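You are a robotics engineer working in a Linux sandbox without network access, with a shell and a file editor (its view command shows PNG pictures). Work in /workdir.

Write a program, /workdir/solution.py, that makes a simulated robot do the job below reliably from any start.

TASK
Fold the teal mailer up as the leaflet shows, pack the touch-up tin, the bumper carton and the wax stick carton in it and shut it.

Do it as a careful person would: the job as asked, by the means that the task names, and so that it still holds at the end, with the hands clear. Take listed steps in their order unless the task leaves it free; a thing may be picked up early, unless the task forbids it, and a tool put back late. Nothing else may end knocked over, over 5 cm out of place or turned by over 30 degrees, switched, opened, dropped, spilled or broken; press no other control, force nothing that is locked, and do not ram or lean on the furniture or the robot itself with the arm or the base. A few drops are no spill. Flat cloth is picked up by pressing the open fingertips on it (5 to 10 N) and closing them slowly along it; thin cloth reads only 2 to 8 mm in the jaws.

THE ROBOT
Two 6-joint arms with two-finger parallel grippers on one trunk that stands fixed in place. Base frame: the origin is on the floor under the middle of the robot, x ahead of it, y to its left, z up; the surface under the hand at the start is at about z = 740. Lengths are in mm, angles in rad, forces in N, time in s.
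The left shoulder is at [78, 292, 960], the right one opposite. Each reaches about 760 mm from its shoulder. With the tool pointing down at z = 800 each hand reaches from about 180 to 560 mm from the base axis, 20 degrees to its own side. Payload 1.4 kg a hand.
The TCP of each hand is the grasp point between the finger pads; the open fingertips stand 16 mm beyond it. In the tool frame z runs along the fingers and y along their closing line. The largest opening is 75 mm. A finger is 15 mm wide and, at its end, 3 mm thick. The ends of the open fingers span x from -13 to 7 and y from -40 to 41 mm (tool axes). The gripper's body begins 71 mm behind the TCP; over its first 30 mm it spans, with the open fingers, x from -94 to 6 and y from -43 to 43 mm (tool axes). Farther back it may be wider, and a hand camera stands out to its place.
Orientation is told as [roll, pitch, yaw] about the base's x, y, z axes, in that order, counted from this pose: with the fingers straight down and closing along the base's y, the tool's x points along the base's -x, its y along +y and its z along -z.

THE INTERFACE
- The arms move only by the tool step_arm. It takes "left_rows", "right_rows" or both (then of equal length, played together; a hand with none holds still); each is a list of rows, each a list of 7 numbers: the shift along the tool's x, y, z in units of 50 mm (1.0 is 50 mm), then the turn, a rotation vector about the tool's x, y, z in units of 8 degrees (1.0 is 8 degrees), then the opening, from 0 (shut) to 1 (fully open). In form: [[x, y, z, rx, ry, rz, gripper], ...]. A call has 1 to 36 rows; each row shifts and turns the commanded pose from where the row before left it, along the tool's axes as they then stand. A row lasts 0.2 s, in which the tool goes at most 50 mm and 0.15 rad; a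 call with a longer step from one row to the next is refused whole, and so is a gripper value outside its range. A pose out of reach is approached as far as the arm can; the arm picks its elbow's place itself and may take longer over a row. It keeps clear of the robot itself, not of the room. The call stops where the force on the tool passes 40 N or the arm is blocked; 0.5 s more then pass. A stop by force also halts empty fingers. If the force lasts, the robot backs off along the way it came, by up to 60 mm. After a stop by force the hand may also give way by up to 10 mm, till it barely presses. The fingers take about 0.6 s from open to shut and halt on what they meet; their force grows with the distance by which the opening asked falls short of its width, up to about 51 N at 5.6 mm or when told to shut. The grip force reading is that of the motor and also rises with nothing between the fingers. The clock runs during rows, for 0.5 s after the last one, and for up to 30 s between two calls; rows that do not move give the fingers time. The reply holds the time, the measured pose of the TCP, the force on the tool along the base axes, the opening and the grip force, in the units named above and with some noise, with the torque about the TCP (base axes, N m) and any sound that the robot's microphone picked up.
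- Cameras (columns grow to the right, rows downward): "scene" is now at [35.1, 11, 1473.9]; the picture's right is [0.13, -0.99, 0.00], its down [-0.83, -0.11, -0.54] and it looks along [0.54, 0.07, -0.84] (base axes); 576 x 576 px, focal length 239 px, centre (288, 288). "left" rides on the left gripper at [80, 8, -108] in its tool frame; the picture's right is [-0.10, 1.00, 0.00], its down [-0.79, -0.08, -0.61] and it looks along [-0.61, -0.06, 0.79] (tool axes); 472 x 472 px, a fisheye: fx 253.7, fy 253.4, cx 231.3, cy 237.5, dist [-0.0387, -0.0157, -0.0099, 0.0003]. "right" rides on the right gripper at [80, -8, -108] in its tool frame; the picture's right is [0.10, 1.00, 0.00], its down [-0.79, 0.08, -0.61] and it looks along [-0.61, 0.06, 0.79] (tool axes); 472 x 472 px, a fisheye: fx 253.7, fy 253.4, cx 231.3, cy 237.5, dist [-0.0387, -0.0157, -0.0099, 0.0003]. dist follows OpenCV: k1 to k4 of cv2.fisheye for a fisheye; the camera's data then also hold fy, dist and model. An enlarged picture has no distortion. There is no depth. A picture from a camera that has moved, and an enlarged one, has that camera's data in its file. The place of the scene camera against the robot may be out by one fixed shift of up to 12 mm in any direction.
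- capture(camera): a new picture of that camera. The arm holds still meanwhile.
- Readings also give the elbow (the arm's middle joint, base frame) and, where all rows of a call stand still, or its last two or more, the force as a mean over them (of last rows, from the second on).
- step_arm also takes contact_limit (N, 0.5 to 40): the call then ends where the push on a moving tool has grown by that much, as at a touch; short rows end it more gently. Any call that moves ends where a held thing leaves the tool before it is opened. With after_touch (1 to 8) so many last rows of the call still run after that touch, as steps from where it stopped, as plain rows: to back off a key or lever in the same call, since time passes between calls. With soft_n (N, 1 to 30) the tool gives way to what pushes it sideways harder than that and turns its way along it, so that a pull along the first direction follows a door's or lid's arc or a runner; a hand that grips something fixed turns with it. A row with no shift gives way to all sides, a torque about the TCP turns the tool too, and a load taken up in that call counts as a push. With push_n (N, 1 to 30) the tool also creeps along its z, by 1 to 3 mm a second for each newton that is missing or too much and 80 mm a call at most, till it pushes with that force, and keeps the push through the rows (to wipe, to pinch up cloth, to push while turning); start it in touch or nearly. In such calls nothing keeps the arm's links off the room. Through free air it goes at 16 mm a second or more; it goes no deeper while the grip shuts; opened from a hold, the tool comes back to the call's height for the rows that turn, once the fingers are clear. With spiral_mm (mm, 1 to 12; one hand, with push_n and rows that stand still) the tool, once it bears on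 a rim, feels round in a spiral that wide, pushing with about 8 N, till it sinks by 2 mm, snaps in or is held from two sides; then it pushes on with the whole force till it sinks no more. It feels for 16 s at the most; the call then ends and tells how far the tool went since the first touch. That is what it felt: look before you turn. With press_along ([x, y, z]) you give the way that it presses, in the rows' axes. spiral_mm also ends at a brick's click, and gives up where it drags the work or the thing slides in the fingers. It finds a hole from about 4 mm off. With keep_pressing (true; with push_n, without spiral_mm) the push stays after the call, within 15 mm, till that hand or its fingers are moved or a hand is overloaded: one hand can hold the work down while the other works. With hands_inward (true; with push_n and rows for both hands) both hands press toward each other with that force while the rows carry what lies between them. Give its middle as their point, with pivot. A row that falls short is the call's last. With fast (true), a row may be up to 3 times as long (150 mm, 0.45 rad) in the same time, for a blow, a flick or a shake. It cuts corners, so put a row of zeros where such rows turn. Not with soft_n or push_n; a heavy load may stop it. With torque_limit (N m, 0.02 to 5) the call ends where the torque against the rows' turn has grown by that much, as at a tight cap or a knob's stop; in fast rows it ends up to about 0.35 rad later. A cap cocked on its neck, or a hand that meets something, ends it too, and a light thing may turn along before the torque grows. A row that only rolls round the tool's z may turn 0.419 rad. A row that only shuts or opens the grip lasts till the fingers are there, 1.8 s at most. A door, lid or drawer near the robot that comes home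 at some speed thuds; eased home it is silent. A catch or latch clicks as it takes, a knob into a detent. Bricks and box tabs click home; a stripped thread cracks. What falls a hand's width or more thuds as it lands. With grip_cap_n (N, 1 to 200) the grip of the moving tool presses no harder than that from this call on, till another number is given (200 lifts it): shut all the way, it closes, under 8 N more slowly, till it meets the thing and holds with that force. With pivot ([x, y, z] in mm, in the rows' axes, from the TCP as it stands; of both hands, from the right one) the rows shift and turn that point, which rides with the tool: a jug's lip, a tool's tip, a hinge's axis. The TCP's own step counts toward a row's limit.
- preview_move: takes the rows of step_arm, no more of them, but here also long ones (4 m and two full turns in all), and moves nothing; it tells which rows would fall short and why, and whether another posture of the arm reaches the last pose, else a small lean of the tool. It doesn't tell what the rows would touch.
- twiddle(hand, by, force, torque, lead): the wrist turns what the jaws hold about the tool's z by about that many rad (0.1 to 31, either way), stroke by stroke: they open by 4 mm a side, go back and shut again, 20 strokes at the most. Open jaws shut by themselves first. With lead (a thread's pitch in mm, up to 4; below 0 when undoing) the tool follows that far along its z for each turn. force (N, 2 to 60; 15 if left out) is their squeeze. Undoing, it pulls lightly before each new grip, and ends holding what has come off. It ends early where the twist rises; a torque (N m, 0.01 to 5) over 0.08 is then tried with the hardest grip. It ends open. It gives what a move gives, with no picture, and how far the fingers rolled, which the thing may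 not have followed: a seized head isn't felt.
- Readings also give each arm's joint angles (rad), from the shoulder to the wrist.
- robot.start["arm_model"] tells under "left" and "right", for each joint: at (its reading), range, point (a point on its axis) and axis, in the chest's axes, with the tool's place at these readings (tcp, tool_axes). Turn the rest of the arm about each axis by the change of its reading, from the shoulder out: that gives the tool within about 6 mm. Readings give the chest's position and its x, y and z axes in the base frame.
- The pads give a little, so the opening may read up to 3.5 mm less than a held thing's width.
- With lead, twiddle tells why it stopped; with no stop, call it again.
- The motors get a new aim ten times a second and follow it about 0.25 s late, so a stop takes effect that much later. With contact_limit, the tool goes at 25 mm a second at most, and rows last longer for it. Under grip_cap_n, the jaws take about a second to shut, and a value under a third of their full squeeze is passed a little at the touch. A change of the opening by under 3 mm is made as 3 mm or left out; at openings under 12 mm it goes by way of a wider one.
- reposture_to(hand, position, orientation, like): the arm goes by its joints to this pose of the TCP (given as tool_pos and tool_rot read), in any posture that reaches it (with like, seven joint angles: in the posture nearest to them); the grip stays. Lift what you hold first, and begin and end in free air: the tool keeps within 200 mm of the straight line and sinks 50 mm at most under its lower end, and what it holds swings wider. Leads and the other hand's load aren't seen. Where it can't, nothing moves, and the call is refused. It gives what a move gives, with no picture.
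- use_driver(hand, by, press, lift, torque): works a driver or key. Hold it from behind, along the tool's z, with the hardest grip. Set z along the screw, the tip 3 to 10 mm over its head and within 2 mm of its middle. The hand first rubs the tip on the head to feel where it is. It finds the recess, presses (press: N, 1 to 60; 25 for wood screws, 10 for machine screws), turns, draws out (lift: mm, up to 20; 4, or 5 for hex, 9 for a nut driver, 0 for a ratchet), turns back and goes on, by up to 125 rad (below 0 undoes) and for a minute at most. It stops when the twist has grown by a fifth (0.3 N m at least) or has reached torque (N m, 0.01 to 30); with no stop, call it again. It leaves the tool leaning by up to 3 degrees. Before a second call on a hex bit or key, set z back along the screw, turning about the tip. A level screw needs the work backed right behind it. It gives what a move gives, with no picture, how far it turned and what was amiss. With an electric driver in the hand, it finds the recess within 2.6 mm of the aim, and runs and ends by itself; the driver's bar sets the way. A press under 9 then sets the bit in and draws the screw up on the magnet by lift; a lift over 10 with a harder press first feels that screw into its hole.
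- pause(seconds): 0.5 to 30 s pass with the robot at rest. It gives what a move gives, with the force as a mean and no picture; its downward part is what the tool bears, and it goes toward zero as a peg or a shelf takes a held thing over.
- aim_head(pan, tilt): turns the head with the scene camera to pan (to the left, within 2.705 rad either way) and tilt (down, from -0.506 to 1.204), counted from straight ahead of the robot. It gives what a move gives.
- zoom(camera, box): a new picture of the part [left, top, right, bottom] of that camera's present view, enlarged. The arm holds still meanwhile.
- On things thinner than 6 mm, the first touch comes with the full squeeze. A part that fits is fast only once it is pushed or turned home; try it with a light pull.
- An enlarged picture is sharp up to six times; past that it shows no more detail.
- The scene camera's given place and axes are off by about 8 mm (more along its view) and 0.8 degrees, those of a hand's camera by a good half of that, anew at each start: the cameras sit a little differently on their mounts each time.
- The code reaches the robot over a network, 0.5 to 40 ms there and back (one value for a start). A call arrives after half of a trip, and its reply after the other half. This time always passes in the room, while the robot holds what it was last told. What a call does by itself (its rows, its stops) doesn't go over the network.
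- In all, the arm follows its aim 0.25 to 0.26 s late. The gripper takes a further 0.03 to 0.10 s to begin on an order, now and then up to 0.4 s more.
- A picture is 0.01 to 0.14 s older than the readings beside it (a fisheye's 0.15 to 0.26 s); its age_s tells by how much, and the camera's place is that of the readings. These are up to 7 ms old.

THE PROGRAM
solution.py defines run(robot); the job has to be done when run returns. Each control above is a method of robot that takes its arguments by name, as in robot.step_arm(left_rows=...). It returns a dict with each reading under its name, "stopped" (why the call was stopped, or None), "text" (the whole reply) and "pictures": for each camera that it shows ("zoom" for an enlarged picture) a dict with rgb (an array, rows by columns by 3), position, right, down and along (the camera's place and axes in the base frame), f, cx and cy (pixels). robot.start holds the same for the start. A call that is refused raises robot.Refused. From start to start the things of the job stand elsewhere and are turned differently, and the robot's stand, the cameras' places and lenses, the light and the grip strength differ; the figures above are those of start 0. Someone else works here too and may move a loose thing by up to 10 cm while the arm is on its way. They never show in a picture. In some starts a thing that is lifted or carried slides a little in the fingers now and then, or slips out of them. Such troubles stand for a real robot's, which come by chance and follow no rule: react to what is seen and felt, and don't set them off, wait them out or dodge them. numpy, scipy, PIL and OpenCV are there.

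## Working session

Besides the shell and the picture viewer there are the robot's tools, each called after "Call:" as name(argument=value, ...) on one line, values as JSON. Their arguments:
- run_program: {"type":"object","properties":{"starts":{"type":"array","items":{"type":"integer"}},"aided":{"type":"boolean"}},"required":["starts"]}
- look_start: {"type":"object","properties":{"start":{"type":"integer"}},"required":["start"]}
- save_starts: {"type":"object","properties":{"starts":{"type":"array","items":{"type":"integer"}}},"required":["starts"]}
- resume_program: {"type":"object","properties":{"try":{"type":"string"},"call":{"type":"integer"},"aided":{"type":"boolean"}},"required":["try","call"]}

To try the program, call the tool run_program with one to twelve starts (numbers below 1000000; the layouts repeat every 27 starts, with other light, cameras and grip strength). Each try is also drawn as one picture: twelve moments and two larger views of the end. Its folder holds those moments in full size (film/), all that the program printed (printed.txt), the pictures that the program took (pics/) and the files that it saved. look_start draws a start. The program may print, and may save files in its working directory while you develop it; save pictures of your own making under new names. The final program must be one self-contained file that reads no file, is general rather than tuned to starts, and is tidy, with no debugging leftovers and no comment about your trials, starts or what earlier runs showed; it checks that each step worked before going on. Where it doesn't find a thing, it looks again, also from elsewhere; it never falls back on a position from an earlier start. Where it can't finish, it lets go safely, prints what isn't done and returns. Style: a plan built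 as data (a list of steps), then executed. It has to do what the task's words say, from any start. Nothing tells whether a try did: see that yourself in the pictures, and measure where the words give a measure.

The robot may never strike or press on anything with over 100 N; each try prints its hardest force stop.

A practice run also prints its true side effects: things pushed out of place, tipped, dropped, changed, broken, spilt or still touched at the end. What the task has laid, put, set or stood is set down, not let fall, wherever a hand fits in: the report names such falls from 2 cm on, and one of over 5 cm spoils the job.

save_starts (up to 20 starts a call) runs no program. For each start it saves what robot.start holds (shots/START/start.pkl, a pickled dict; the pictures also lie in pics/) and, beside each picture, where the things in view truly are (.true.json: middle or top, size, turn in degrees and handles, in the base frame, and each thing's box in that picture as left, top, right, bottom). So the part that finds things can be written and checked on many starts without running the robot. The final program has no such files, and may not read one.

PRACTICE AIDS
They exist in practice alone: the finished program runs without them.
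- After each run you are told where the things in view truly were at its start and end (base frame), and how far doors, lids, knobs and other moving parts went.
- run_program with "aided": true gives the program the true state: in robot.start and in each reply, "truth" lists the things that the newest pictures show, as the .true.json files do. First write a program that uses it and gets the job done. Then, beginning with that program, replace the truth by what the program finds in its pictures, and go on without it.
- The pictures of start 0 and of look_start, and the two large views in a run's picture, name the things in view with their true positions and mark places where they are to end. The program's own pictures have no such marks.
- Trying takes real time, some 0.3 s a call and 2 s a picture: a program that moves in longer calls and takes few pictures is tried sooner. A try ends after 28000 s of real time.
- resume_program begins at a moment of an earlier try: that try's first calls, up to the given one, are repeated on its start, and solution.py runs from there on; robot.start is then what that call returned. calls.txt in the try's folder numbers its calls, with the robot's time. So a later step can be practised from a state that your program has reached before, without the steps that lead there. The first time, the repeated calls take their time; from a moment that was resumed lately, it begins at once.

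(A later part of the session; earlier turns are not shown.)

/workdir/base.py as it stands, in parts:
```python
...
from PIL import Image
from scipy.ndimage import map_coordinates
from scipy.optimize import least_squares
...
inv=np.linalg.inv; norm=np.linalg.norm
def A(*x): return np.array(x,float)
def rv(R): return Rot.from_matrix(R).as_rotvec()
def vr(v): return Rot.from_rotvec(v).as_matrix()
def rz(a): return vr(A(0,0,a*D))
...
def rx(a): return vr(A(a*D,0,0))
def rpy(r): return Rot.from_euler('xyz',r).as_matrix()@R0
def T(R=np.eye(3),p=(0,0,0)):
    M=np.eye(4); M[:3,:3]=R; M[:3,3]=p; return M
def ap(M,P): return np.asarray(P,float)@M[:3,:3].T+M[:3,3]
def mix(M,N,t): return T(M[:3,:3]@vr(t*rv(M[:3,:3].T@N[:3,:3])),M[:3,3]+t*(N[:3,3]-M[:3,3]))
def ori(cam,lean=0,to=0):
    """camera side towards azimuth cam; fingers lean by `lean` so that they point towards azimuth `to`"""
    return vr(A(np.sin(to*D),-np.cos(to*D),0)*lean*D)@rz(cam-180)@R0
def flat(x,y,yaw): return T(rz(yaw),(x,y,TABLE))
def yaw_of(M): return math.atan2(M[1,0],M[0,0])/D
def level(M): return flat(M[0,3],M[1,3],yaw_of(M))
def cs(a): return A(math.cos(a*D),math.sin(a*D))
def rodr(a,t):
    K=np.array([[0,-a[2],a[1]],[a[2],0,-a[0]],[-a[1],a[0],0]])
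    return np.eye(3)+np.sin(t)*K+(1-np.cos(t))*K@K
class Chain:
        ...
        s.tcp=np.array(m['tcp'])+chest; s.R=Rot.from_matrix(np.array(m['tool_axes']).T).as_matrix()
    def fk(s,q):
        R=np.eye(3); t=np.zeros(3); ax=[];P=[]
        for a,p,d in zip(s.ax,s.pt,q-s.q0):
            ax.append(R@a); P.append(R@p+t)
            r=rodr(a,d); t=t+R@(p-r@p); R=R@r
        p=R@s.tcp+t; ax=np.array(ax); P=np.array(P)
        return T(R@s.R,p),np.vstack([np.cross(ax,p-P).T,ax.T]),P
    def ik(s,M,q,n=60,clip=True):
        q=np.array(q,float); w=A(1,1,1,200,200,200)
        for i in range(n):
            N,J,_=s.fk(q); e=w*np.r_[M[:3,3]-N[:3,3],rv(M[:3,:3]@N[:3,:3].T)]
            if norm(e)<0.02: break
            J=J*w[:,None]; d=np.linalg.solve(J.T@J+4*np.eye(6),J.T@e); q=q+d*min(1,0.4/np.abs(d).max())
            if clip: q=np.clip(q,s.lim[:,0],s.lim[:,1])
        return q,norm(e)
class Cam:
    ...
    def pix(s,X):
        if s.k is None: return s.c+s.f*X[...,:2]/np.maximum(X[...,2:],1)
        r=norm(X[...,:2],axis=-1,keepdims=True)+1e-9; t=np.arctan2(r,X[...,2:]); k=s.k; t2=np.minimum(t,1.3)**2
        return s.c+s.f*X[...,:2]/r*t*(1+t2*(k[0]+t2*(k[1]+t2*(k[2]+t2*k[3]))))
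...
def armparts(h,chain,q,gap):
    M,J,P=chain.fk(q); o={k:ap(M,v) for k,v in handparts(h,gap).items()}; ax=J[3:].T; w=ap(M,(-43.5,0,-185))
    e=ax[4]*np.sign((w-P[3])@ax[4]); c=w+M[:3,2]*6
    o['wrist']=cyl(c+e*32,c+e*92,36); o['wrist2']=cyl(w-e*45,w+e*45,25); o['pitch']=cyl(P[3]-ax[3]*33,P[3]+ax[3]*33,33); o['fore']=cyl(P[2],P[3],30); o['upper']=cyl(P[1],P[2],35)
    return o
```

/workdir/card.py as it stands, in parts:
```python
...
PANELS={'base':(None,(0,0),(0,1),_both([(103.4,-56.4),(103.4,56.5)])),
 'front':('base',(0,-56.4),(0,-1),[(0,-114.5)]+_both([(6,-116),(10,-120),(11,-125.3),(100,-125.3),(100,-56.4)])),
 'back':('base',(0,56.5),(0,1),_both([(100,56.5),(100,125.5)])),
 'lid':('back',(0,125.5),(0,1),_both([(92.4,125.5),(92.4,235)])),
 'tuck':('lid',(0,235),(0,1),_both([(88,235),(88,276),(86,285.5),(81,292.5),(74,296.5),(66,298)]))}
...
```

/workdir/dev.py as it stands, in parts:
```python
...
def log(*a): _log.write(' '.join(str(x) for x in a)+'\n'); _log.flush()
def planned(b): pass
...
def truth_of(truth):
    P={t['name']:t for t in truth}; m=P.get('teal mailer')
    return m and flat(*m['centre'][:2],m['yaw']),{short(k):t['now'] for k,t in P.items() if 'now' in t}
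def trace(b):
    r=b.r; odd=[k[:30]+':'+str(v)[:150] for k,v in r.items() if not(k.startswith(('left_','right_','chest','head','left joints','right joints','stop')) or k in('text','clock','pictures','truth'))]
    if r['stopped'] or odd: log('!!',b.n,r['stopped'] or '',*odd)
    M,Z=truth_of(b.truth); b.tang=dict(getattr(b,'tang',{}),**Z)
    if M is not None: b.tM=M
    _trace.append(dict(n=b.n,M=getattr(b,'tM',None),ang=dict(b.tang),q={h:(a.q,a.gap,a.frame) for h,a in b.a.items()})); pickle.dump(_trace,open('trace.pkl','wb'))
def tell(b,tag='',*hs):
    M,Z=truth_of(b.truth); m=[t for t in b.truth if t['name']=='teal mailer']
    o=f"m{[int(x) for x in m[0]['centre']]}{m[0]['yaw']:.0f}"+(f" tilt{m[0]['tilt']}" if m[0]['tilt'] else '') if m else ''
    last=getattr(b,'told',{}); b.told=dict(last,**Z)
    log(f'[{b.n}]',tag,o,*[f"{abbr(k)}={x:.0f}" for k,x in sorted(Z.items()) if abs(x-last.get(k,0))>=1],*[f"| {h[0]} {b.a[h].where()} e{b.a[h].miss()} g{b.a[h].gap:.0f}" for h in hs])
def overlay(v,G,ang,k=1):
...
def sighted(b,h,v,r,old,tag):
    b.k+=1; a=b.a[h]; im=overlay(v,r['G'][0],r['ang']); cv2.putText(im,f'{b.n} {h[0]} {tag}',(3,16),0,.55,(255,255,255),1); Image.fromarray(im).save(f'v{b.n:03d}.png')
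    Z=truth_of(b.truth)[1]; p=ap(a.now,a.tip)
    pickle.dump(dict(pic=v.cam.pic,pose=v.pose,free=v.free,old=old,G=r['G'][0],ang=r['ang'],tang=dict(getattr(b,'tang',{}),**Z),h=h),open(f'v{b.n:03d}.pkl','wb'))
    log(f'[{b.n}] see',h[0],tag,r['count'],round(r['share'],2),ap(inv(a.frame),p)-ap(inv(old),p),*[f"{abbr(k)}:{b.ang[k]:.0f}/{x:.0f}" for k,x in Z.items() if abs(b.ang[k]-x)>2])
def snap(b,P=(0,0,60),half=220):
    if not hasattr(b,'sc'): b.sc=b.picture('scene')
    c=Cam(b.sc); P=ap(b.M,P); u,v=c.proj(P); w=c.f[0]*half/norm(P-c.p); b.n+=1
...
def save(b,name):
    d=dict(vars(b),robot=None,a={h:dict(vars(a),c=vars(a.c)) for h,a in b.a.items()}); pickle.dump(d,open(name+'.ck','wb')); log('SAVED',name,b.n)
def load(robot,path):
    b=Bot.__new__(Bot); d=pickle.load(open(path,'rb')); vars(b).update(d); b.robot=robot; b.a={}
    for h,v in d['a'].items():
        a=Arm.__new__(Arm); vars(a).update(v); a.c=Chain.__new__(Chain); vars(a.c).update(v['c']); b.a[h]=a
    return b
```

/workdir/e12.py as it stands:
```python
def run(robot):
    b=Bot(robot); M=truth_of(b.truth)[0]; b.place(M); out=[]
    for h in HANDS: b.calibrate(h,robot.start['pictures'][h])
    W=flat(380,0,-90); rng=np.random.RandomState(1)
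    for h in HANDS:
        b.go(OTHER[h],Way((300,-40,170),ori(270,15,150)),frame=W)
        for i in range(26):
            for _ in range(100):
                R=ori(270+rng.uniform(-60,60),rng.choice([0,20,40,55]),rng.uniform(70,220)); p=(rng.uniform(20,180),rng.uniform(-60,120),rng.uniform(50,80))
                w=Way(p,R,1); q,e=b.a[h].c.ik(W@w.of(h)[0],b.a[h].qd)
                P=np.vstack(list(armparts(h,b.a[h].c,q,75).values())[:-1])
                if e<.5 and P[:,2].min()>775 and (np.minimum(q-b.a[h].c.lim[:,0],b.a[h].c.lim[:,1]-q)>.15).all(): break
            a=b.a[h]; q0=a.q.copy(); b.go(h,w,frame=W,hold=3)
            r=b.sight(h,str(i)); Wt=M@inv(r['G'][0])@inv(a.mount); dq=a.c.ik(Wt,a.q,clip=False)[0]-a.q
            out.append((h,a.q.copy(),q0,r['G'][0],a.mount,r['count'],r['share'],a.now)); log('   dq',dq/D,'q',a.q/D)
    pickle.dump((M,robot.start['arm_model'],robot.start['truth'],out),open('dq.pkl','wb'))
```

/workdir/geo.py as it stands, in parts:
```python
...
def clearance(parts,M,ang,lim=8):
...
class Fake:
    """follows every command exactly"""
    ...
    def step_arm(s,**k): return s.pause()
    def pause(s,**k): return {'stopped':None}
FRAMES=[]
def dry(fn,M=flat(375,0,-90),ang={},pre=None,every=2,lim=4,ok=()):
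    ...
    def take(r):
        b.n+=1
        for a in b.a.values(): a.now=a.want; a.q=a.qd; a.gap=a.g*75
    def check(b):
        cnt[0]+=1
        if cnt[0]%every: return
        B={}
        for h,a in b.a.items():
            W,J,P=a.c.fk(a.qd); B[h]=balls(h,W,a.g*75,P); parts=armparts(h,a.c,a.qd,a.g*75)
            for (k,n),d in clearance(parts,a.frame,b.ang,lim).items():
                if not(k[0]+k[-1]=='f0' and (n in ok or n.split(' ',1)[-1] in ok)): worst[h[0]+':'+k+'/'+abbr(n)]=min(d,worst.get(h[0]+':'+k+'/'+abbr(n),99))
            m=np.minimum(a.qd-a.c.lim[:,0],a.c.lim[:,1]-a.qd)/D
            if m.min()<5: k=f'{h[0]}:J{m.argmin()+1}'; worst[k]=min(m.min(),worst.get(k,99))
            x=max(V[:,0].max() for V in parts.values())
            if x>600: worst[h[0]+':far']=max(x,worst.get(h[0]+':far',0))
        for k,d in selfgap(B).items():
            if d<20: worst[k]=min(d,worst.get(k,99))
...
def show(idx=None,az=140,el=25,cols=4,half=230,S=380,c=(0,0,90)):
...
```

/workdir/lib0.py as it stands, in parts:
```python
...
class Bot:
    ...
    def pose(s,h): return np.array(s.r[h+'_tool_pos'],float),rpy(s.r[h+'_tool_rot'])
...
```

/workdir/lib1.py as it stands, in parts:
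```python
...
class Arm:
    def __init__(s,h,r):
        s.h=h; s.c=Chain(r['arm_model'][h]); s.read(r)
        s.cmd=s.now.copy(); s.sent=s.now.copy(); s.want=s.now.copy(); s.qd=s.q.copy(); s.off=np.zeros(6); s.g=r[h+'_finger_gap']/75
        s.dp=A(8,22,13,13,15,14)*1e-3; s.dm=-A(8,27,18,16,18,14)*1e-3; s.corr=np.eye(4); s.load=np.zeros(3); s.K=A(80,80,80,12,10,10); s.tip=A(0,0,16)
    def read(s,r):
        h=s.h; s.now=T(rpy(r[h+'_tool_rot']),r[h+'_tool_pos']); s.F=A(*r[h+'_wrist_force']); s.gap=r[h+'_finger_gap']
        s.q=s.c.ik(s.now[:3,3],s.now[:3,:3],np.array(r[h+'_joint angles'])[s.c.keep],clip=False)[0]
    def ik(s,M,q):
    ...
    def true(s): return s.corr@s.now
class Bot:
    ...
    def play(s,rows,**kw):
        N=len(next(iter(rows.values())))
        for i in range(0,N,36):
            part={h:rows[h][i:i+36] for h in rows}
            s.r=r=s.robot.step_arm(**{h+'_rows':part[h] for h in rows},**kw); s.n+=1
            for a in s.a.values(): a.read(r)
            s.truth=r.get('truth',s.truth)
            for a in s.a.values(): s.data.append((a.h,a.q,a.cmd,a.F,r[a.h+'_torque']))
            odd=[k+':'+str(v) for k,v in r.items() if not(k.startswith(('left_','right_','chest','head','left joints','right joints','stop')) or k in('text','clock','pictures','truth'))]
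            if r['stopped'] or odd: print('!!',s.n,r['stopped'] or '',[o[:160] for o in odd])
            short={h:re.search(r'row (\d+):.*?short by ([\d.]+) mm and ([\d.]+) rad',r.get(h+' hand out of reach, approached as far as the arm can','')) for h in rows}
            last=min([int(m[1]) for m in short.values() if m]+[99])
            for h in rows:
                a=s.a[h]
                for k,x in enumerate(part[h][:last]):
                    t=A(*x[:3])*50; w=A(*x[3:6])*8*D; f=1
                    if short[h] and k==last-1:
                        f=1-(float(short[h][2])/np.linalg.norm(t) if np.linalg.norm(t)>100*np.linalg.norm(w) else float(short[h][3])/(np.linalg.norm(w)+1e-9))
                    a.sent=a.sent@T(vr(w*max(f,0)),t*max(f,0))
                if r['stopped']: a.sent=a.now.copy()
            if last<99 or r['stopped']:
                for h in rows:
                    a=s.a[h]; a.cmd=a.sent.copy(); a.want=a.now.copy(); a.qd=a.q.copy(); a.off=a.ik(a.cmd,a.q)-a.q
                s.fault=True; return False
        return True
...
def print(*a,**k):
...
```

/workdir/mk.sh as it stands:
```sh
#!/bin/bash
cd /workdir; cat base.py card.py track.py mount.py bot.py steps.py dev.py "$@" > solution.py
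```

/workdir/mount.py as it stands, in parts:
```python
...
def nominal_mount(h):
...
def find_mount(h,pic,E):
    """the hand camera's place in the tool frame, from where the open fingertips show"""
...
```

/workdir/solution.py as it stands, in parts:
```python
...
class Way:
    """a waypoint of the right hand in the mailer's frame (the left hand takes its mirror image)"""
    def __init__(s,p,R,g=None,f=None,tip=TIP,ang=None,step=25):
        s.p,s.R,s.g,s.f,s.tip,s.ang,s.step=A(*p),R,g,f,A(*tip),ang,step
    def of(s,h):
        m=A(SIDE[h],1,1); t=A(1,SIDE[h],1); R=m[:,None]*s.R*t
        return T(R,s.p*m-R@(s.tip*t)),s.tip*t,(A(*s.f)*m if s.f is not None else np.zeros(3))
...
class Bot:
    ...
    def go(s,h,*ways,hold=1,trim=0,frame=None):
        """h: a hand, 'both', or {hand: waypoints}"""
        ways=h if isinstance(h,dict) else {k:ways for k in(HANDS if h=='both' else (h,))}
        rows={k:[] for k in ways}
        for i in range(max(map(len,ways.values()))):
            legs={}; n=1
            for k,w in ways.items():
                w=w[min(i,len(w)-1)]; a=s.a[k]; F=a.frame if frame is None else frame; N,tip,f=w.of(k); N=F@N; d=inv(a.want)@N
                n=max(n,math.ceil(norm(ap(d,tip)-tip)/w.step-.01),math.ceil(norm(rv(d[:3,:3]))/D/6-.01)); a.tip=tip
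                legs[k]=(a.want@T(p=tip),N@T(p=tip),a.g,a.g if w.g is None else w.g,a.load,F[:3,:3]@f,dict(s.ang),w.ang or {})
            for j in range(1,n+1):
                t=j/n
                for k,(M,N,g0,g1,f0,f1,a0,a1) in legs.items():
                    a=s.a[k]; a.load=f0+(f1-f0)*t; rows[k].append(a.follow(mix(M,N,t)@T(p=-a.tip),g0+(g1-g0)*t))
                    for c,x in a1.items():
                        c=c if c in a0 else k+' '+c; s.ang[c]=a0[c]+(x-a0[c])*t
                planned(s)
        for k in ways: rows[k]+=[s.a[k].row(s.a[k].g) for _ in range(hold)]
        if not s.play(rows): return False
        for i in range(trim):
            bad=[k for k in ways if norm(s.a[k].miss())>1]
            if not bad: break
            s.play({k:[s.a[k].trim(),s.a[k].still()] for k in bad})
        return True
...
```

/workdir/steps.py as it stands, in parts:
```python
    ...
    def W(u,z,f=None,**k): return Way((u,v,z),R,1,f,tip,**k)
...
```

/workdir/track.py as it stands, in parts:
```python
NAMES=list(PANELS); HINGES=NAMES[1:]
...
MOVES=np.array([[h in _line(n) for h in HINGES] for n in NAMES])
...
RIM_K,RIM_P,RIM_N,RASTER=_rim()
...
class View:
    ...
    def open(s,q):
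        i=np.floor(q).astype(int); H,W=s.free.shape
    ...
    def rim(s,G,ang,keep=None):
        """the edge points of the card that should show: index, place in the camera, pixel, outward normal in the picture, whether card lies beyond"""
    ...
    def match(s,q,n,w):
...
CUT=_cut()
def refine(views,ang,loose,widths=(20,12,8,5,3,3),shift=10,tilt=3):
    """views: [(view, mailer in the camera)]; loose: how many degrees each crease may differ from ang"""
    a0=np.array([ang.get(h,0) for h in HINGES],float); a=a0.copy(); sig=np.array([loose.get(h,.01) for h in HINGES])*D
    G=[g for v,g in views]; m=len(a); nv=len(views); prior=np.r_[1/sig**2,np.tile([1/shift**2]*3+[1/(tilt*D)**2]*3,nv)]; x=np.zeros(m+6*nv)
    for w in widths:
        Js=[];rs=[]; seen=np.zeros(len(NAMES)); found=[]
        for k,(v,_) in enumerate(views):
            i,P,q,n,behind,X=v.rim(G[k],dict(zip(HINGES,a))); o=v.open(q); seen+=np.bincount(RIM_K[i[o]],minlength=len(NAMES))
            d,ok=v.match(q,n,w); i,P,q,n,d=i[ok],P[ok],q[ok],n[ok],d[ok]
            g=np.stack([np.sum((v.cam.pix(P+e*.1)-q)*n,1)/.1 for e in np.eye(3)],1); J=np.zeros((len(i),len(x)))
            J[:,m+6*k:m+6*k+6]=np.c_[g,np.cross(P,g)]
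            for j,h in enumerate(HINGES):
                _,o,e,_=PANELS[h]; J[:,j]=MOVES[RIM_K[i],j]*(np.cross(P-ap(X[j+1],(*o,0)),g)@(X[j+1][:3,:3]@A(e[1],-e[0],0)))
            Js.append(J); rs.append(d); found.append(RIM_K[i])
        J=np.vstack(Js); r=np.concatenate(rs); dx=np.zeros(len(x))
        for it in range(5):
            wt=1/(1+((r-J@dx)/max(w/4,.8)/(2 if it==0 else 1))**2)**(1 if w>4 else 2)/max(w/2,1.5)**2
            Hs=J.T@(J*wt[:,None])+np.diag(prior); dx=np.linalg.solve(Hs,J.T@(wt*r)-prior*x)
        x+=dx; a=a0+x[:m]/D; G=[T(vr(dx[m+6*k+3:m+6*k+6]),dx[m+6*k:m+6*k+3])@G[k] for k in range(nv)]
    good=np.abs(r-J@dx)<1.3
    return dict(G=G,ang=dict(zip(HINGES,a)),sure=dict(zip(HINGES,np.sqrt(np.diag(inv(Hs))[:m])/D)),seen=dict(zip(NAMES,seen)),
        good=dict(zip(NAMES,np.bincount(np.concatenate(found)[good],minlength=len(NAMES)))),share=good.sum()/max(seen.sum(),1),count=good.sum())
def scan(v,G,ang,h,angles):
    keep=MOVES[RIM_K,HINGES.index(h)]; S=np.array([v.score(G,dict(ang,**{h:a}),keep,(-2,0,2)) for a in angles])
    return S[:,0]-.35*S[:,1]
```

```bash
cd /workdir; python3 - <<'E'
import re
s=open('base.py').read()
s=s.replace("""    def fk(s,q):
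        R=np.eye(3); t=np.zeros(3)""","""        s.bias=np.zeros(6); s.shift=np.zeros(3)
    def fk(s,q):
        R=np.eye(3); t=s.shift""").replace("zip(s.ax,s.pt,q-s.q0)","zip(s.ax,s.pt,q+s.bias-s.q0)")
s=s.replace("def level(M)","DESK=flat(0,0,-90)\ndef skew(a): return np.array([[0,-a[2],a[1]],[a[2],0,-a[0]],[-a[1],a[0],0]])\ndef wrap(a): return (a+180)%360-180\ndef level(M)")
s=s.replace("K=np.array([[0,-a[2],a[1]],[a[2],0,-a[0]],[-a[1],a[0],0]])\n    return np.eye","K=skew(a)\n    return np.eye")
open('base.py','w').write(s)
s=open('track.py').read()
i=s.index('def refine'); j=s.index('def scan')
s=s[:i]+'''def refine(v,G,ang,loose,S,widths=(20,12,8,5,3,3)):
    """G: the mailer in the camera, S: its covariance; loose: how many degrees each crease may differ from ang"""
    a0=np.array([ang.get(h,0) for h in HINGES],float); a=a0.copy(); m=len(a); x=np.zeros(m+6)
    prior=block_diag(np.diag([1/(loose.get(h,.01)*D)**2 for h in HINGES]),inv(S))
    for w in widths:
        i,P,q,n,behind,X=v.rim(G,dict(zip(HINGES,a))); seen=np.bincount(RIM_K[i[v.open(q)]],minlength=len(NAMES))
        r,ok=v.match(q,n,w); i,P,q,n,r=i[ok],P[ok],q[ok],n[ok],r[ok]
        g=np.stack([np.sum((v.cam.pix(P+e*.1)-q)*n,1)/.1 for e in np.eye(3)],1); J=np.zeros((len(i),len(x))); J[:,m:]=np.c_[g,np.cross(P,g)]
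        for j,h in enumerate(HINGES):
            _,o,e,_=PANELS[h]; J[:,j]=MOVES[RIM_K[i],j]*(np.cross(P-ap(X[j+1],(*o,0)),g)@(X[j+1][:3,:3]@A(e[1],-e[0],0)))
        dx=np.zeros(len(x))
        for it in range(5):
            wt=1/(1+((r-J@dx)/max(w/4,.8)/(2 if it==0 else 1))**2)**(1 if w>4 else 2)/max(w/2,1.5)**2
            H=J.T@(J*wt[:,None])+prior; dx=np.linalg.solve(H,J.T@(wt*r)-prior@x)
        x+=dx; a=a0+x[:m]/D; G=T(vr(dx[m+3:]),dx[m:m+3])@G
    good=np.abs(r-J@dx)<1.3; C=inv(H)
    return dict(G=G,x=x[m:],C=C[m:,m:],ang=dict(zip(HINGES,a)),sure=dict(zip(HINGES,np.sqrt(np.diag(C))/D)),seen=dict(zip(NAMES,seen)),
        good=dict(zip(NAMES,np.bincount(RIM_K[i[good]],minlength=len(NAMES)))),share=good.sum()/max(seen.sum(),1),count=good.sum())
'''+s[j:]
open('track.py','w').write(s)
s=open('base.py').read().replace("from scipy.ndimage","from scipy.linalg import block_diag\nfrom scipy.ndimage"); open('base.py','w').write(s)
E
cat > bot.py <<'E'
TIP=A(2,0,16)
class Way:
    """a waypoint of the right hand in the mailer's frame (the left hand takes its mirror image)"""
    def __init__(s,p,R,g=None,f=None,tip=TIP,ang=None,step=25):
        s.p,s.R,s.g,s.f,s.tip,s.ang,s.step=A(*p),R,g,f,A(*tip),ang,step
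    def of(s,h):
        m=A(SIDE[h],1,1); t=A(1,SIDE[h],1); R=m[:,None]*s.R*t
        return T(R,s.p*m-R@(s.tip*t)),s.tip*t,(A(*s.f)*m if s.f is not None else np.zeros(3))
class Arm:
    DP=A(8,22,13,13,15,14)*1e-3; DM=-A(8,27,18,16,18,14)*1e-3; K=A(80,80,80,12,10,10)
    def __init__(s,h,r):
        s.h=h; s.motor=Chain(r['arm_model'][h]); s.c=Chain(r['arm_model'][h]); s.read(r); s.mount=nominal_mount(h)
        s.cmd=s.now.copy(); s.sent=s.now.copy(); s.qd=s.q.copy(); s.off=np.zeros(6); s.g=s.gap/75; s.load=np.zeros(3); s.tip=TIP
    now=property(lambda s:s.c.fk(s.q)[0])
    want=property(lambda s:s.c.fk(s.qd)[0])
    def read(s,r):
        h=s.h; s.F=A(*r[h+'_wrist_force']); s.gap=r[h+'_finger_gap']
        s.q=s.motor.ik(T(rpy(r[h+'_tool_rot']),r[h+'_tool_pos']),np.array(r[h+'_joint angles'])[s.c.keep],clip=False)[0]
    def row(s,g):
        qc=s.qd+s.off
        if s.load.any():
            M,J,_=s.c.fk(s.qd); qc=qc+(J[:3].T@s.load+J[3:].T@np.cross(M[:3,:3]@s.tip,s.load))/1000/s.K
        d=inv(s.cmd)@s.motor.fk(np.clip(qc,s.c.lim[:,0]+.01,s.c.lim[:,1]-.01))[0]
        k=min(1,49/(norm(d[:3,3])+1e-9),0.148/(norm(rv(d[:3,:3]))+1e-9))
        t=d[:3,3]*k; w=rv(d[:3,:3])*k; s.cmd=s.cmd@T(vr(w),t); s.g=g
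        return [*map(float,t/50),*map(float,w/(8*D)),float(np.clip(g,0,1))]
    def follow(s,M,g):
        q,e=s.c.ik(M,s.qd); d=q-s.qd; s.qd=q
        if e>2: log('UNREACH',s.h,M[:3,3],round(e),q/D)
        s.off=np.where(d>0,np.minimum(s.off+d*8,np.maximum(s.DP,s.off)),np.maximum(s.off+d*8,np.minimum(s.DM,s.off)))
        return s.row(g)
    def trim(s):
        e=s.qd-s.q; lag=s.off+e
        s.off=np.clip(np.where(e>.0012,np.maximum(lag,s.DP),np.where(e<-.0012,np.minimum(lag,s.DM),s.off)),s.DM*2,s.DP*2)
        return s.row(s.g)
    def still(s): return [0]*6+[s.g]
    def parts(s): return armparts(s.h,s.c,s.q,s.gap)
class Bot:
    def __init__(s,robot):
        s.robot=robot; s.r=robot.start; s.truth=s.r.get('truth',[]); s.a={h:Arm(h,s.r) for h in HANDS}; s.n=0; s.ang={h:0. for h in HINGES}; s.M=np.eye(4)
        s.x=np.zeros(21); s.P=np.diag(np.r_[1,1,.01,np.tile(np.r_[A(.7,1,1,3,3,4)*D,6,4,3],2)]**2)
    def place(s,M,mm=15,deg=3):
        s.M=M; s.P[:3]=0; s.P[:,:3]=0; s.unsure(mm,deg)
    def unsure(s,mm,deg): s.P[:3,:3]+=np.diag(A(mm,mm,deg*D)**2)
    def where(s,h): a=s.a[h]; return ap(inv(s.M)@a.now,a.tip)*A(SIDE[h],1,1)
    def miss(s,h): a=s.a[h]; return s.M[:3,:3].T@(ap(a.now,a.tip)-ap(a.want,a.tip))*A(SIDE[h],1,1)
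    def take(s,r):
        s.n+=1; s.r=r; s.truth=r.get('truth',s.truth)
        for a in s.a.values(): a.read(r)
        trace(s)
    def play(s,rows):
        for i in range(0,len(next(iter(rows.values()))),36):
            part={h:rows[h][i:i+36] for h in rows}
            r=s.robot.step_arm(**{h+'_rows':part[h] for h in rows}); s.take(r)
            short={h:re.search(r'row (\d+):.*?short by ([\d.]+) mm and ([\d.]+) rad',r.get(h+' hand out of reach, approached as far as the arm can','')) for h in rows}
            last=min([int(m[1]) for m in short.values() if m]+[99])
            for h in rows:
                a=s.a[h]
                for k,x in enumerate(part[h][:last]):
                    t=A(*x[:3])*50; w=A(*x[3:6])*8*D; f=1
                    if short[h] and k==last-1:
                        f=1-(float(short[h][2])/norm(t) if norm(t)>100*norm(w) else float(short[h][3])/(norm(w)+1e-9))
                    a.sent=a.sent@T(vr(w*max(f,0)),t*max(f,0))
                if r['stopped']: a.sent=a.motor.fk(a.q)[0]
            if last<99 or r['stopped']:
                for h in rows:
                    a=s.a[h]; a.cmd=a.sent.copy(); a.qd=a.q.copy(); a.off=a.motor.ik(a.cmd,a.q)[0]-a.q; a.load=np.zeros(3)
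                return False
        return True
    def go(s,h,*ways,hold=1,trim=0,frame=None):
        """h: a hand, 'both', or {hand: waypoints}"""
        ways=h if isinstance(h,dict) else {k:ways for k in(HANDS if h=='both' else (h,))}
        rows={k:[] for k in ways}; F=s.M if frame is None else frame
        for i in range(max(map(len,ways.values()))):
            legs={}; n=1
            for k,w in ways.items():
                w=w[min(i,len(w)-1)]; a=s.a[k]; N,tip,f=w.of(k); N=F@N; d=inv(a.want)@N
                n=max(n,math.ceil(norm(ap(d,tip)-tip)/w.step-.01),math.ceil(norm(rv(d[:3,:3]))/D/6-.01)); a.tip=tip
                legs[k]=(a.want@T(p=tip),N@T(p=tip),a.g,a.g if w.g is None else w.g,a.load,F[:3,:3]@f,dict(s.ang),w.ang or {})
            for j in range(1,n+1):
                t=j/n
                for k,(M,N,g0,g1,f0,f1,a0,a1) in legs.items():
                    a=s.a[k]; a.load=f0+(f1-f0)*t; rows[k].append(a.follow(mix(M,N,t)@T(p=-a.tip),g0+(g1-g0)*t))
                    for c,x in a1.items():
                        c=c if c in a0 else k+' '+c; s.ang[c]=a0[c]+(x-a0[c])*t
                planned(s)
        for k in ways: rows[k]+=[s.a[k].row(s.a[k].g) for _ in range(hold)]
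        if not s.play(rows): return False
        for i in range(trim):
            bad=[k for k in ways if norm(s.miss(k))>1]
            if not bad: break
            s.play({k:[s.a[k].trim(),s.a[k].still()] for k in bad})
        return True
    def wait(s,t): s.take(s.robot.pause(seconds=t))
    def picture(s,h):
        r=s.robot.capture(camera=h); s.n+=1; s.truth=r.get('truth',s.truth); return r['pictures'][h]
    def view(s,h,pic=None):
        a=s.a[h]; own=a.parts()
        return View(pic or s.picture(h),s.a[OTHER[h]].parts().values(),[v for k,v in own.items() if k[0]=='f' and k!='fore' or k in('rail','motor')],a.now@a.mount)
    def calibrate(s,h,pic):
        E,sharp,miss=find_mount(h,pic,nominal_mount(h))
        if sharp>.25 and miss<1.5: s.a[h].mount=E
        log('mount',h,E[:3,3],round(sharp,2),round(miss,1))
    def sight(s,h,tag='',moved=1.5,pic=None,**loose):
        """looks at the mailer with a hand's camera and corrects its place, its creases and the arm's joint errors"""
        a=s.a[h]; v=s.view(h,pic); L={c:(.5 if abs(x)<1 else 3) for c,x in s.ang.items()}
        for k,x in loose.items(): k=k.replace('_',' '); L[k if k in L else h+' '+k]=x
        s.unsure(moved,moved/3); W,J,_=a.c.fk(a.q); Rt=v.pose[:3,:3].T; own=slice(3,12) if h=='left' else slice(12,21)
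        def twist(p): return np.block([[Rt,-Rt@skew(v.pose[:3,3]-p)],[0*Rt,Rt]])
        H=np.zeros((6,21)); H[:,:3]=twist(s.M[:3,3])[:,[0,1,5]]; H[:,own]=-twist(W[:3,3])@np.c_[J,np.eye(6,3)]
        play=twist(ap(W,TIP))*A(1.3,1.3,1.3,.4*D,.4*D,.4*D); S=H@s.P@H.T+play@play.T
        r=refine(v,inv(v.pose)@s.M,s.ang,L,S); old=s.where(h); r['ok']=r['count']>40 and r['share']>.45
        if r['ok']:
            K=s.P@H.T@inv(S); dx=K@r['x']; s.P=s.P-K@(S-r['C'])@K.T; s.x+=dx; s.M=flat(*(s.M[:2,3]+dx[:2]),yaw_of(s.M)+dx[2]/D)
            for b,x in zip(s.a.values(),dx[3:].reshape(2,9)): b.c.bias=b.c.bias+x[:6]; b.c.shift=b.c.shift+x[6:]
            a.c.shift=s.x[own][6:]; a.c.shift=a.c.shift+ap(s.M@inv(a.mount@r['G']),a.tip)-ap(a.now,a.tip)
            for c in HINGES:
                if L[c]>1 and r['sure'][c]<.7*L[c]: s.ang[c]=r['ang'][c]
        sighted(s,h,v,r,old,tag); return r
E
python3 - <<'E'
s=open('/workdir/dev.py').read()
s=s.replace("(a.q,a.gap,a.frame)","(a.q,a.gap,a.c.bias,a.c.shift)").replace("{b.a[h].where()} e{b.a[h].miss()}","{b.where(h)} e{b.miss(h)}")
s=s.replace("b.k+=1; ","").replace("r['G'][0]","r['G']").replace("; p=ap(a.now,a.tip)","").replace("ap(inv(a.frame),p)-ap(inv(old),p)","b.where(h)-old").replace("old=old,","M=b.M,")
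s=s.replace("c=vars(a.c))","c=vars(a.c),motor=vars(a.motor))").replace("a.c=Chain.__new__(Chain); vars(a.c).update(v['c']);","a.c=Chain.__new__(Chain); vars(a.c).update(v['c']); a.motor=Chain.__new__(Chain); vars(a.motor).update(v['motor']);")
open('/workdir/dev.py','w').write(s)
s=open('/workdir/geo.py').read()
s=s.replace("a.now=a.want; a.q=a.qd","a.q=a.qd").replace("clearance(parts,a.frame,","clearance(parts,b.M,")
open('/workdir/geo.py','w').write(s)
E
cat > an14.py <<'E'
from geo import *
import geo,glob
for run in('023_start0','023_start3'):
    M,am,tr,out=pickle.load(open(f'runs/{run}/dq.pkl','rb')); vs=sorted(glob.glob(f'runs/{run}/v*.pkl'))
    b=Bot(Fake()); b.place(flat(M[0,3]+10,M[1,3]-10,yaw_of(M)+2))
    def sg(b,h,v,r,old,tag): print(h[0],r['count'],round(r['share'],2),b.where(h)-old,b.M[:2,3]-M[:2,3],round(yaw_of(b.M)-yaw_of(M),1),b.a[h].c.bias/D,b.a[h].c.shift)
    geo.sighted=sg
    for k in [0,26,1,27,2,28,3,29,4,30,5,31,6,32,7,33]:
        o=out[k]; h=o[0]; a=b.a[h]; a.q=o[1]; a.mount=o[4]; a.motor=Chain(am[h]); c=Chain(am[h]); c.bias=a.c.bias; c.shift=a.c.shift; a.c=c
        b.a[OTHER[h]].q=b.a[OTHER[h]].c.ik(flat(380,0,-90)@Way((300,-40,170),ori(270,15,150)).of(OTHER[h])[0],b.a[OTHER[h]].q)[0]
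        b.sight(h,pic=pickle.load(open(vs[k],'rb'))['pic'])
E
python3 an14.py
```

```text
l 256 0.86 [-8.7  6.6 -6.6] [1.3 2. ] 1.1 [ 0.   0.1 -0.1  1.5  1.8 -2.1] [ 1.7 -0.7 -0.2]
r 325 0.92 [ 2.6  1.6 -3. ] [0.6 0.3] 0.6 [ 0.1 -0.   0.   0.3  1.2 -2.6] [-0.1  0.5  0.2]
l 251 0.89 [ 0.7  0.4 -1.7] [0.5 0.2] 0.4 [ 0.1  0.2  0.   1.2  1.7 -2.2] [ 2.1 -0.9 -0.9]
r 259 0.75 [ 1.  -0.   0.6] [0.3 0.4] 0.3 [ 0.2 -0.1  0.1  0.1  1.4 -2.4] [-0.2  0.3  0.4]
l 257 0.94 [-1.4 -0.6  1.6] [0.4 1.6] 0.3 [ 0.  -0.  -0.   1.6  1.4 -2.4] [ 2.7 -1.5 -1.1]
r 211 0.96 [-4.3 -0.1 -1.2] [ 1.3 -0.2] -0.0 [ 0.3  0.1  0.1 -0.1  1.4 -2.3] [-1.7  1.3 -0.1]
l 255 0.98 [-4.3  0.7  2.3] [-0.4  2.2] 0.4 [ 0.1 -0.3  0.4  1.6  1.3 -2.4] [ 4.4 -2.4  0.6]
r 212 0.94 [0.7 2.8 0.3] [-2.5  2.1] 0.5 [ 0.4  0.1  0.1 -0.2  1.4 -2.1] [-1.1  1.8  0.1]
l 216 1.0 [ 2.2  1.4 -1.9] [-2.7  0.4] 0.5 [ 0.1 -0.2  0.3  1.4  1.4 -2.5] [ 4.2 -1.5 -0.2]
r 253 0.92 [-0.7 -3.1 -0.5] [-1.   0.5] 0.6 [ 0.4  0.   0.1 -0.1  1.5 -2.1] [-2.1  1.3 -0.5]
l 245 1.0 [-0.8 -0.6 -0.7] [-0.6  1.1] 0.1 [ 0.1 -0.2  0.4  1.2  1.4 -2.4] [ 4.4 -1.9 -0.5]
r 178 0.95 [ 1.4  2.2 -0.4] [-2.3  1.3] 0.4 [ 0.3 -0.   0.3 -0.2  1.5 -2.1] [-0.7  1.3 -0.5]
l 263 1.0 [-0.2  0.5 -0.9] [-2.3  1.4] 0.6 [ 0.1 -0.1  0.2  1.3  1.3 -2.5] [ 3.8 -2.3 -1.5]
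r 241 0.94 [-4.3 -0.9  1.8] [-1.2 -1.1] 0.5 [ 0.2 -0.2  0.7 -0.4  1.4 -2.2] [-1.1  2.9  1.4]
l 221 1.0 [-3.  -0.4  1.2] [-1.8  0.8] 0.3 [ 0.1 -0.3  0.4  1.3  1.3 -2.4] [ 3.7 -3.9 -1.1]
r 176 0.95 [-0.5  0.6  1. ] [-2.8  0.2] 0.6 [ 0.2 -0.4  1.  -0.5  1.4 -2.2] [-0.3  3.5  1.8]
l 212 0.88 [-7.7  4.3 -7.4] [4.7 3.4] 2.8 [ 0.1  0.1 -0.1  1.   1.7 -6.1] [ 1.  -0.7 -0.5]
r 281 0.92 [ 5.5 11.5 -7.8] [-3.9  1.8] -0.2 [-0.1  0.4  0.   2.4  1.1  0.4] [ 3.2 -0.3 -0.9]
l 186 0.94 [ 2.1  2.  -1.3] [-4.6  1.1] -0.5 [ 0.3  0.1  0.3  1.  -0.1 -7.6] [-0.2  0.2 -0.6]
r 175 0.82 [ 1.   1.4 -4.3] [-6.3  0.7] -0.3 [-0.3  0.2 -0.1  3.3  0.5 -0.7] [ 4.9  0.1 -4.1]
l 225 0.98 [-1.6 -0.6  2.2] [-6.7  1.9] -0.1 [ 0.3 -0.3  0.3  1.3  0.2 -7.3] [-1.8 -1.  -0.9]
r 159 0.98 [-4.2 -1.   0.6] [-5.6 -0.4] -0.1 [-0.2  0.2 -0.2  3.6  0.7 -0.6] [ 3.5  1.4 -4.3]
l 220 1.0 [-2.   0.9  0.7] [-6.6  0.7] -0.1 [ 0.3 -0.4  0.5  1.3  0.  -7.3] [-0.3 -1.8 -0.5]
r 218 0.96 [1.8 1.7 2.6] [-8.2  1.3] 0.0 [-0.3 -0.1 -0.3  3.9  0.7 -0.6] [ 4.2  1.5 -3.6]
l 235 0.99 [ 2.  -0.1 -2. ] [-7.5  0. ] -0.1 [ 0.4 -0.3  0.4  1.1  0.2 -7.3] [-1.3 -1.1 -1.3]
r 313 0.94 [-0.5 -3.1 -1.5] [-6.3  0.2] 0.2 [-0.3 -0.1 -0.2  3.7  0.6 -0.5] [ 4.   1.1 -4.6]
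l 226 0.99 [-1.8  1.  -0. ] [-6.9  1.3] -0.2 [ 0.3 -0.4  0.7  0.9  0.2 -7.2] [-0.7 -1.9 -1.5]
r 188 0.98 [0.1 0.6 0.5] [-7.3  1.1] -0.0 [-0.3 -0.2 -0.   3.7  0.5 -0.6] [ 4.2  1.5 -4.5]
l 293 1.0 [-0.2  0.5  0.1] [-7.4  1.1] 0.1 [ 0.3 -0.5  0.6  0.9  0.2 -7.3] [-0.9 -2.1 -1.6]
r 197 0.96 [-3.5 -0.7 -0. ] [-6.9 -1.1] 0.1 [-0.3 -0.4  0.2  3.7  0.6 -0.6] [ 4.   2.8 -4.4]
l 174 0.98 [-2.9 -1.6 -0.6] [-6.7  0.6] 0.2 [ 0.4 -0.5  0.7  0.8  0.1 -7.2] [-1.3 -3.3 -2. ]
r 150 0.99 [0.5 2.4 1. ] [-8.   0.5] 0.1 [-0.4 -0.6  0.5  3.6  0.6 -0.5] [ 5.   2.8 -4. ]
```

```bash
cd /workdir; python3 - <<'E'
import json,glob
for s in range(20):
    P={}
    for f in glob.glob(f'shots/{s}/pics/*.true.json'):
        for t in json.load(open(f))['things']: P[t['name']]=t
    print(s,*[(n[:4],*[int(x) for x in P[n]['centre'][:2]],int(P[n]['yaw'])) for n in('teal mailer','touch-up tin','bumper carton','wax stick carton') if n in P],[k for k in P if not k.startswith(('teal','touch','bump','wax'))])
E
cat rect.py; cat mont.py
```

```text
0 ('teal', 440, 57, -71) ('touc', 645, 437, 155) ('bump', 640, -152, 142) ('wax ', 466, -243, 179) []
1 ('teal', 461, 11, -57) ('touc', 534, 298, -71) ('bump', 467, -381, 167) ('wax ', 714, -113, 85) []
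2 ('teal', 318, 161, -90) ('touc', 542, 418, 157) ('bump', 520, -54, -152) ('wax ', 496, -177, 99) []
3 ('teal', 355, 83, -73) ('touc', 559, 389, 30) ('bump', 418, -270, -79) ('wax ', 569, -295, -69) []
4 ('teal', 356, 84, -74) ('touc', 608, 343, 3) ('bump', 431, -290, -28) ('wax ', 545, -87, -155) []
5 ('teal', 317, 143, -59) ('touc', 342, 491, 169) ('bump', 548, 14, 15) ('wax ', 410, -204, -118) []
6 ('teal', 474, -93, 34) ('touc', 476, 261, 165) ('bump', 509, -363, -17) ('wax ', 647, -328, -174) []
7 ('teal', 358, 160, -87) ('touc', 506, 486, 120) ('bump', 511, -163, -87) ('wax ', 586, -21, -147) []
8 ('teal', 523, 59, 59) ('touc', 547, 517, -33) ('bump', 380, -231, -100) ('wax ', 605, -267, 40) []
9 ('teal', 257, 43, -77) ('touc', 395, 390, 66) ('bump', 407, -277, -168) ('wax ', 563, -113, -24) []
10 ('teal', 319, 81, -74) ('touc', 418, 450, 75) ('bump', 340, -258, -55) ('wax ', 598, -184, -23) []
11 ('teal', 264, 10, -65) ('touc', 365, 314, 30) ('bump', 282, -309, -162) ('wax ', 519, -268, 126) []
12 ('teal', 433, 77, -55) ('touc', 694, 330, -61) ('bump', 468, -335, 161) ('wax ', 651, -54, -43) []
13 ('teal', 371, 111, -67) ('touc', 508, 403, 65) ('bump', 557, -189, -136) ('wax ', 659, -190, -174) []
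14 ('teal', 449, -102, -111) ('touc', 422, 200, 8) ('bump', 680, -373, -11) ('wax ', 492, -407, 117) []
15 ('teal', 389, -37, -123) ('touc', 487, 276, 172) ('bump', 357, -299, -69) ('wax ', 556, -313, 72) []
16 ('teal', 328, -144, -65) ('touc', 466, 159, -12) ('bump', 490, -431, -93) ('wax ', 641, -254, 66) []
17 ('teal', 399, -69, -78) ('touc', 659, 185, -17) ('bump', 330, -364, -5) ('wax ', 627, -228, 156) []
18 ('teal', 329, -120, -120) ('touc', 567, 55, -89) ('bump', 267, -418, 179) ('wax ', 528, -467, -91) []
19 ('teal', 380, -76, -77) ('touc', 512, 192, -6) ('bump', 563, -361, 154) ('wax ', 676, -259, 6) []
import json,numpy as np,cv2
from PIL import Image
def proj(c,P):
    d=P-np.array(c['position']); z=d@np.array(c['along'])
    return np.stack([c['cx']+c['f']*(d@np.array(c['right']))/z,c['cy']+c['f']*(d@np.array(c['down']))/z],-1)
a=np.radians(-70.7); U=np.array([np.cos(a),np.sin(a),0]); V=np.array([-np.sin(a),np.cos(a),0])
S=2.5
u,v=np.meshgrid(np.arange(-270,270,1/S),np.arange(310,-150,-1/S))
P=np.array([440,57,742.5])+u[...,None]*U+v[...,None]*V
out=np.zeros(u.shape+(3,),np.uint8)
for k in (9,10,11,12):
    c=json.load(open(f'runs/003_start0/pics/{k:03d}_zoom.json')); im=np.array(Image.open(f'runs/003_start0/pics/{k:03d}_zoom.png').convert('RGB'))
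    q=proj(c,P).astype(np.float32)-0.5
    w=cv2.remap(im,q[...,0],q[...,1],cv2.INTER_CUBIC)
    m=(q>2).all(-1)&(q<573).all(-1)
    out[m]=w[m]
out=cv2.convertScaleAbs(out,alpha=1.5)
for x in range(-250,251,50):
    cv2.line(out,(int((x+270)*S),0),(int((x+270)*S),12),(255,255,255)); cv2.putText(out,str(x),(int((x+270)*S)-10,25),0,0.4,(255,255,255))
Image.fromarray(out).save('/tmp/a.png')
import sys
from PIL import Image
def mont(files,out,cols=2,size=None):
    ims=[Image.open(f).convert("RGB") if isinstance(f,str) else f for f in files]
    if size: ims=[i.resize((size,int(size*i.height/i.width)),Image.LANCZOS) for i in ims]
    w=max(i.width for i in ims);h=max(i.height for i in ims)
    rows=(len(ims)+cols-1)//cols
    M=Image.new("RGB",(w*cols,h*rows))
    for k,i in enumerate(ims): M.paste(i,((k%cols)*w,(k//cols)*h))
    M.save(out)
if __name__=="__main__":
    mont(sys.argv[4:],sys.argv[1],int(sys.argv[2]),int(sys.argv[3]) or None)
```

```bash
cd /workdir; cat > steps.py <<'E'
PARK=Way((260,300,170),ori(270,10,150))
def park(b,h='both'): b.go(h,PARK,frame=DESK)
def drag(b,N,pts={'left':(-120,0),'right':(120,0)}):
    R=ori(300)
    def W(h,X,z,f=None,**k): p=ap(inv(DESK)@X,(*pts[h],0)); return Way((p[0]*SIDE[h],p[1],z),R,0,f,**k)
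    b.go({h:[W(h,b.M,70),W(h,b.M,35)] for h in HANDS},frame=DESK)
    for h in HANDS: b.sight(h,'drag')
    b.go({h:[W(h,b.M,8,step=10),W(h,b.M,2,(0,0,-6),step=3)] for h in HANDS},frame=DESK)
    for i in range(3):
        M=b.M; pts={h:ap(inv(M)@b.a[h].now,TIP)[:2] for h in HANDS}; w={}
        if max(norm(ap(N,(*p,0))-ap(M,(*p,0))) for p in pts.values())<5: break
        for h in HANDS:
            d=(ap(N,(*pts[h],0))-ap(M,(*pts[h],0)))@DESK[:3,:3]*A(SIDE[h],1,1)
            w[h]=[W(h,mix(M,N,t),2,d/max(norm(d),5)*2.5+A(0,0,-6),step=8) for t in np.linspace(0,1,5)[1:]]+[W(h,N,2,(0,0,-6))]
        b.go(w,frame=DESK); b.M=N; far=max(norm(ap(N,(*p,0))-ap(M,(*p,0))) for p in pts.values())
        b.sight('left','dragged',moved=3+far/8); b.sight('right','dragged'); tell(b,'dragged',*HANDS)
    pts={h:ap(inv(b.M)@b.a[h].now,TIP)[:2] for h in HANDS}
    b.go({h:[W(h,b.M,3),W(h,b.M,12),W(h,b.M,70)] for h in HANDS},frame=DESK)
def edge_grip(lean_in,lean_on): return rx(lean_on)@ori(270,lean_in,180)
def pry(b,hinge,end,v,top,lean_on,creases):
    """both hands take opposite edges of the flat card between the inner faces of their outer fingers and bend them up"""
    R=edge_grip(7,lean_on); tip=(3,-37.5,16); r=end-hinge
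    def W(u,z,f=None,**k): return Way((u,v,z),R,1,f,tip,**k)
    b.go('both',W(end+8,90),W(end+8,22),hold=2)
    for h in HANDS: b.sight(h,'pry')
    b.go('both',W(end+6,8,step=7),W(end+6,-1,(0,0,-2),step=3),hold=2); tell(b,'down',*HANDS)
    b.go('both',W(end,-1,(-8,0,-1),step=1.5),hold=2); tell(b,'in',*HANDS)
    def on(a): c,s=cs(a); k=7-3*a/top; return W(hinge+r*c,r*s,(-k*c,0,-k*s*.6),step=4,ang={n:a/len(creases) for n in creases})
    b.go('both',*[on(a) for a in np.linspace(5,top,8)],hold=4); tell(b,'up',*HANDS)
    c,s=cs(top); b.go('both',W(hinge+r*c+6,r*s,step=3),W(end+20,r*s+25,ang={n:top*.35/len(creases) for n in creases}))
    for h in HANDS: b.sight(h,'pried',**{n:8 for n in creases})
    b.go('both',W(end+30,100))
def anchor(b,h,p,R,gap,force=22,over=90):
    up=-R[:,2]; b.go(h,Way(A(*p,0)+up*over,R,gap/75),Way(A(*p,0)+up*25,R),hold=2); b.sight(h,'anchor')
    b.go(h,Way(A(*p,3)+up*6,R,step=8),Way((*p,2),R,f=(0,0,-force/3),step=3),Way((*p,2),R,f=(0,0,-force*2/3)),Way((*p,2),R,f=(0,0,-force))); b.hold=(h,p,R); tell(b,'held',h)
def let_go(b,over=90):
    h,p,R=b.hold; up=-R[:,2]; b.go(h,Way((*p,2),R,f=(0,0,-8)),Way((*p,3),R),Way(A(*p,0)+up*over,R))
def back_way(a,off=0,u=None,**k):
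    r=np.interp(a,(0,40,120,150),(128,120,120,105)); c,s=cs(a); yaw=np.interp(a,(0,15,50,90,150),(-22,-18,-5,5,0))
    u=np.interp(a,(0,8,50),(128,120,80)) if u is None else u; off=off+5
    return Way((u,56.5+r*c+off*s,max(5,r*s-off*c)),rz(yaw)@ori(270,56,180),0,**k)
def raise_back(b,top,secs):
    h='right'; now=b.ang['back']
    if now<10:
        R=back_way(0).R; b.go(h,Way((200,160,80),R,0),Way((170,175,16),R),hold=2,trim=1); b.sight(h,'wing',wing=8)
        b.go(h,Way((162,178,5),R,step=6),back_way(0,step=6)); tell(b,'under',h)
    else:
        b.go(h,back_way(now,15,200),back_way(now,15,170),hold=2); b.sight(h,'lid',back=8); now=b.ang['back']; b.go(h,back_way(now,15))
    for lo,hi in((now,45),(45,90),(90,125),(125,top)):
        if now<hi<=top and lo<hi: b.go(h,*[back_way(a,ang={'back':a}) for a in np.linspace(max(lo,now),hi,10)[1:]]); b.sight(h,'push',back=12,lid=8,wing=8); tell(b,round(hi),h); snap(b)
    b.wait(secs); tell(b,'waited',h); rest=top*.55
    b.go(h,*[back_way(a,ang={'back':max(a,rest)}) for a in np.linspace(top,rest-12,8)[1:]],back_way(rest-12,0,180),hold=2); b.sight(h,'rest',back=10,lid=6); tell(b,'rest')
E
cat > d1.py <<'E'
import geo; from geo import *
def f(b):
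    pry(b,92.4,152.5,190,48,22,['wing']); anchor(b,'left',(214,0),ori(270),62); raise_back(b,160,8)
dry(f,M=flat(350,0,-90),pre=park,ok=('wing','inner','top','lid')); print([(i,f[0]) for i,f in enumerate(FRAMES)]); show([0,4,9,10,12,14,16,18])
E
python3 d1.py
```

```text
see push r:far=602 r:f+1/rw=-9 r:f-1/rw=-10 r:f+2/rw=-0 r:f-2/rw=-3
see push r:f+1/rw=-10 r:f+2/rw=-1 r:f-1/rw=-7 r:f-2/rw=-8 r:rail/rw=3
[(0, 'see pry'), (1, 'see pry'), (2, 'down'), (3, 'in'), (4, 'up'), (5, 'see pried'), (6, 'see pried'), (7, 'see anchor'), (8, 'held'), (9, 'see wing'), (10, 'under'), (11, 'see push'), (12, '45'), (13, 'see push'), (14, '90'), (15, 'see push'), (16, '125'), (17, 'see push'), (18, '160'), (19, 'waited'), (20, 'see rest'), (21, 'rest'), (22, 'end')]
```

```bash
cd /workdir; cat > e13.py <<'E'
def begin(robot):
    b=Bot(robot); M=truth_of(b.truth)[0]; b.place(M)
    for h in HANDS: b.calibrate(h,robot.start['pictures'][h])
    for h in HANDS: b.sight(h,'start',pic=robot.start['pictures'][h])
    return b
def run(robot):
    b=begin(robot); drag(b,flat(350,0,-90)); save(b,'c1')
    pry(b,92.4,152.5,190,48,22,['wing']); save(b,'c2')
    anchor(b,'left',(214,0),ori(270),62); raise_back(b,160,8); let_go(b); save(b,'c3')
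E
./mk.sh e13.py
```

```text
(no output)
```

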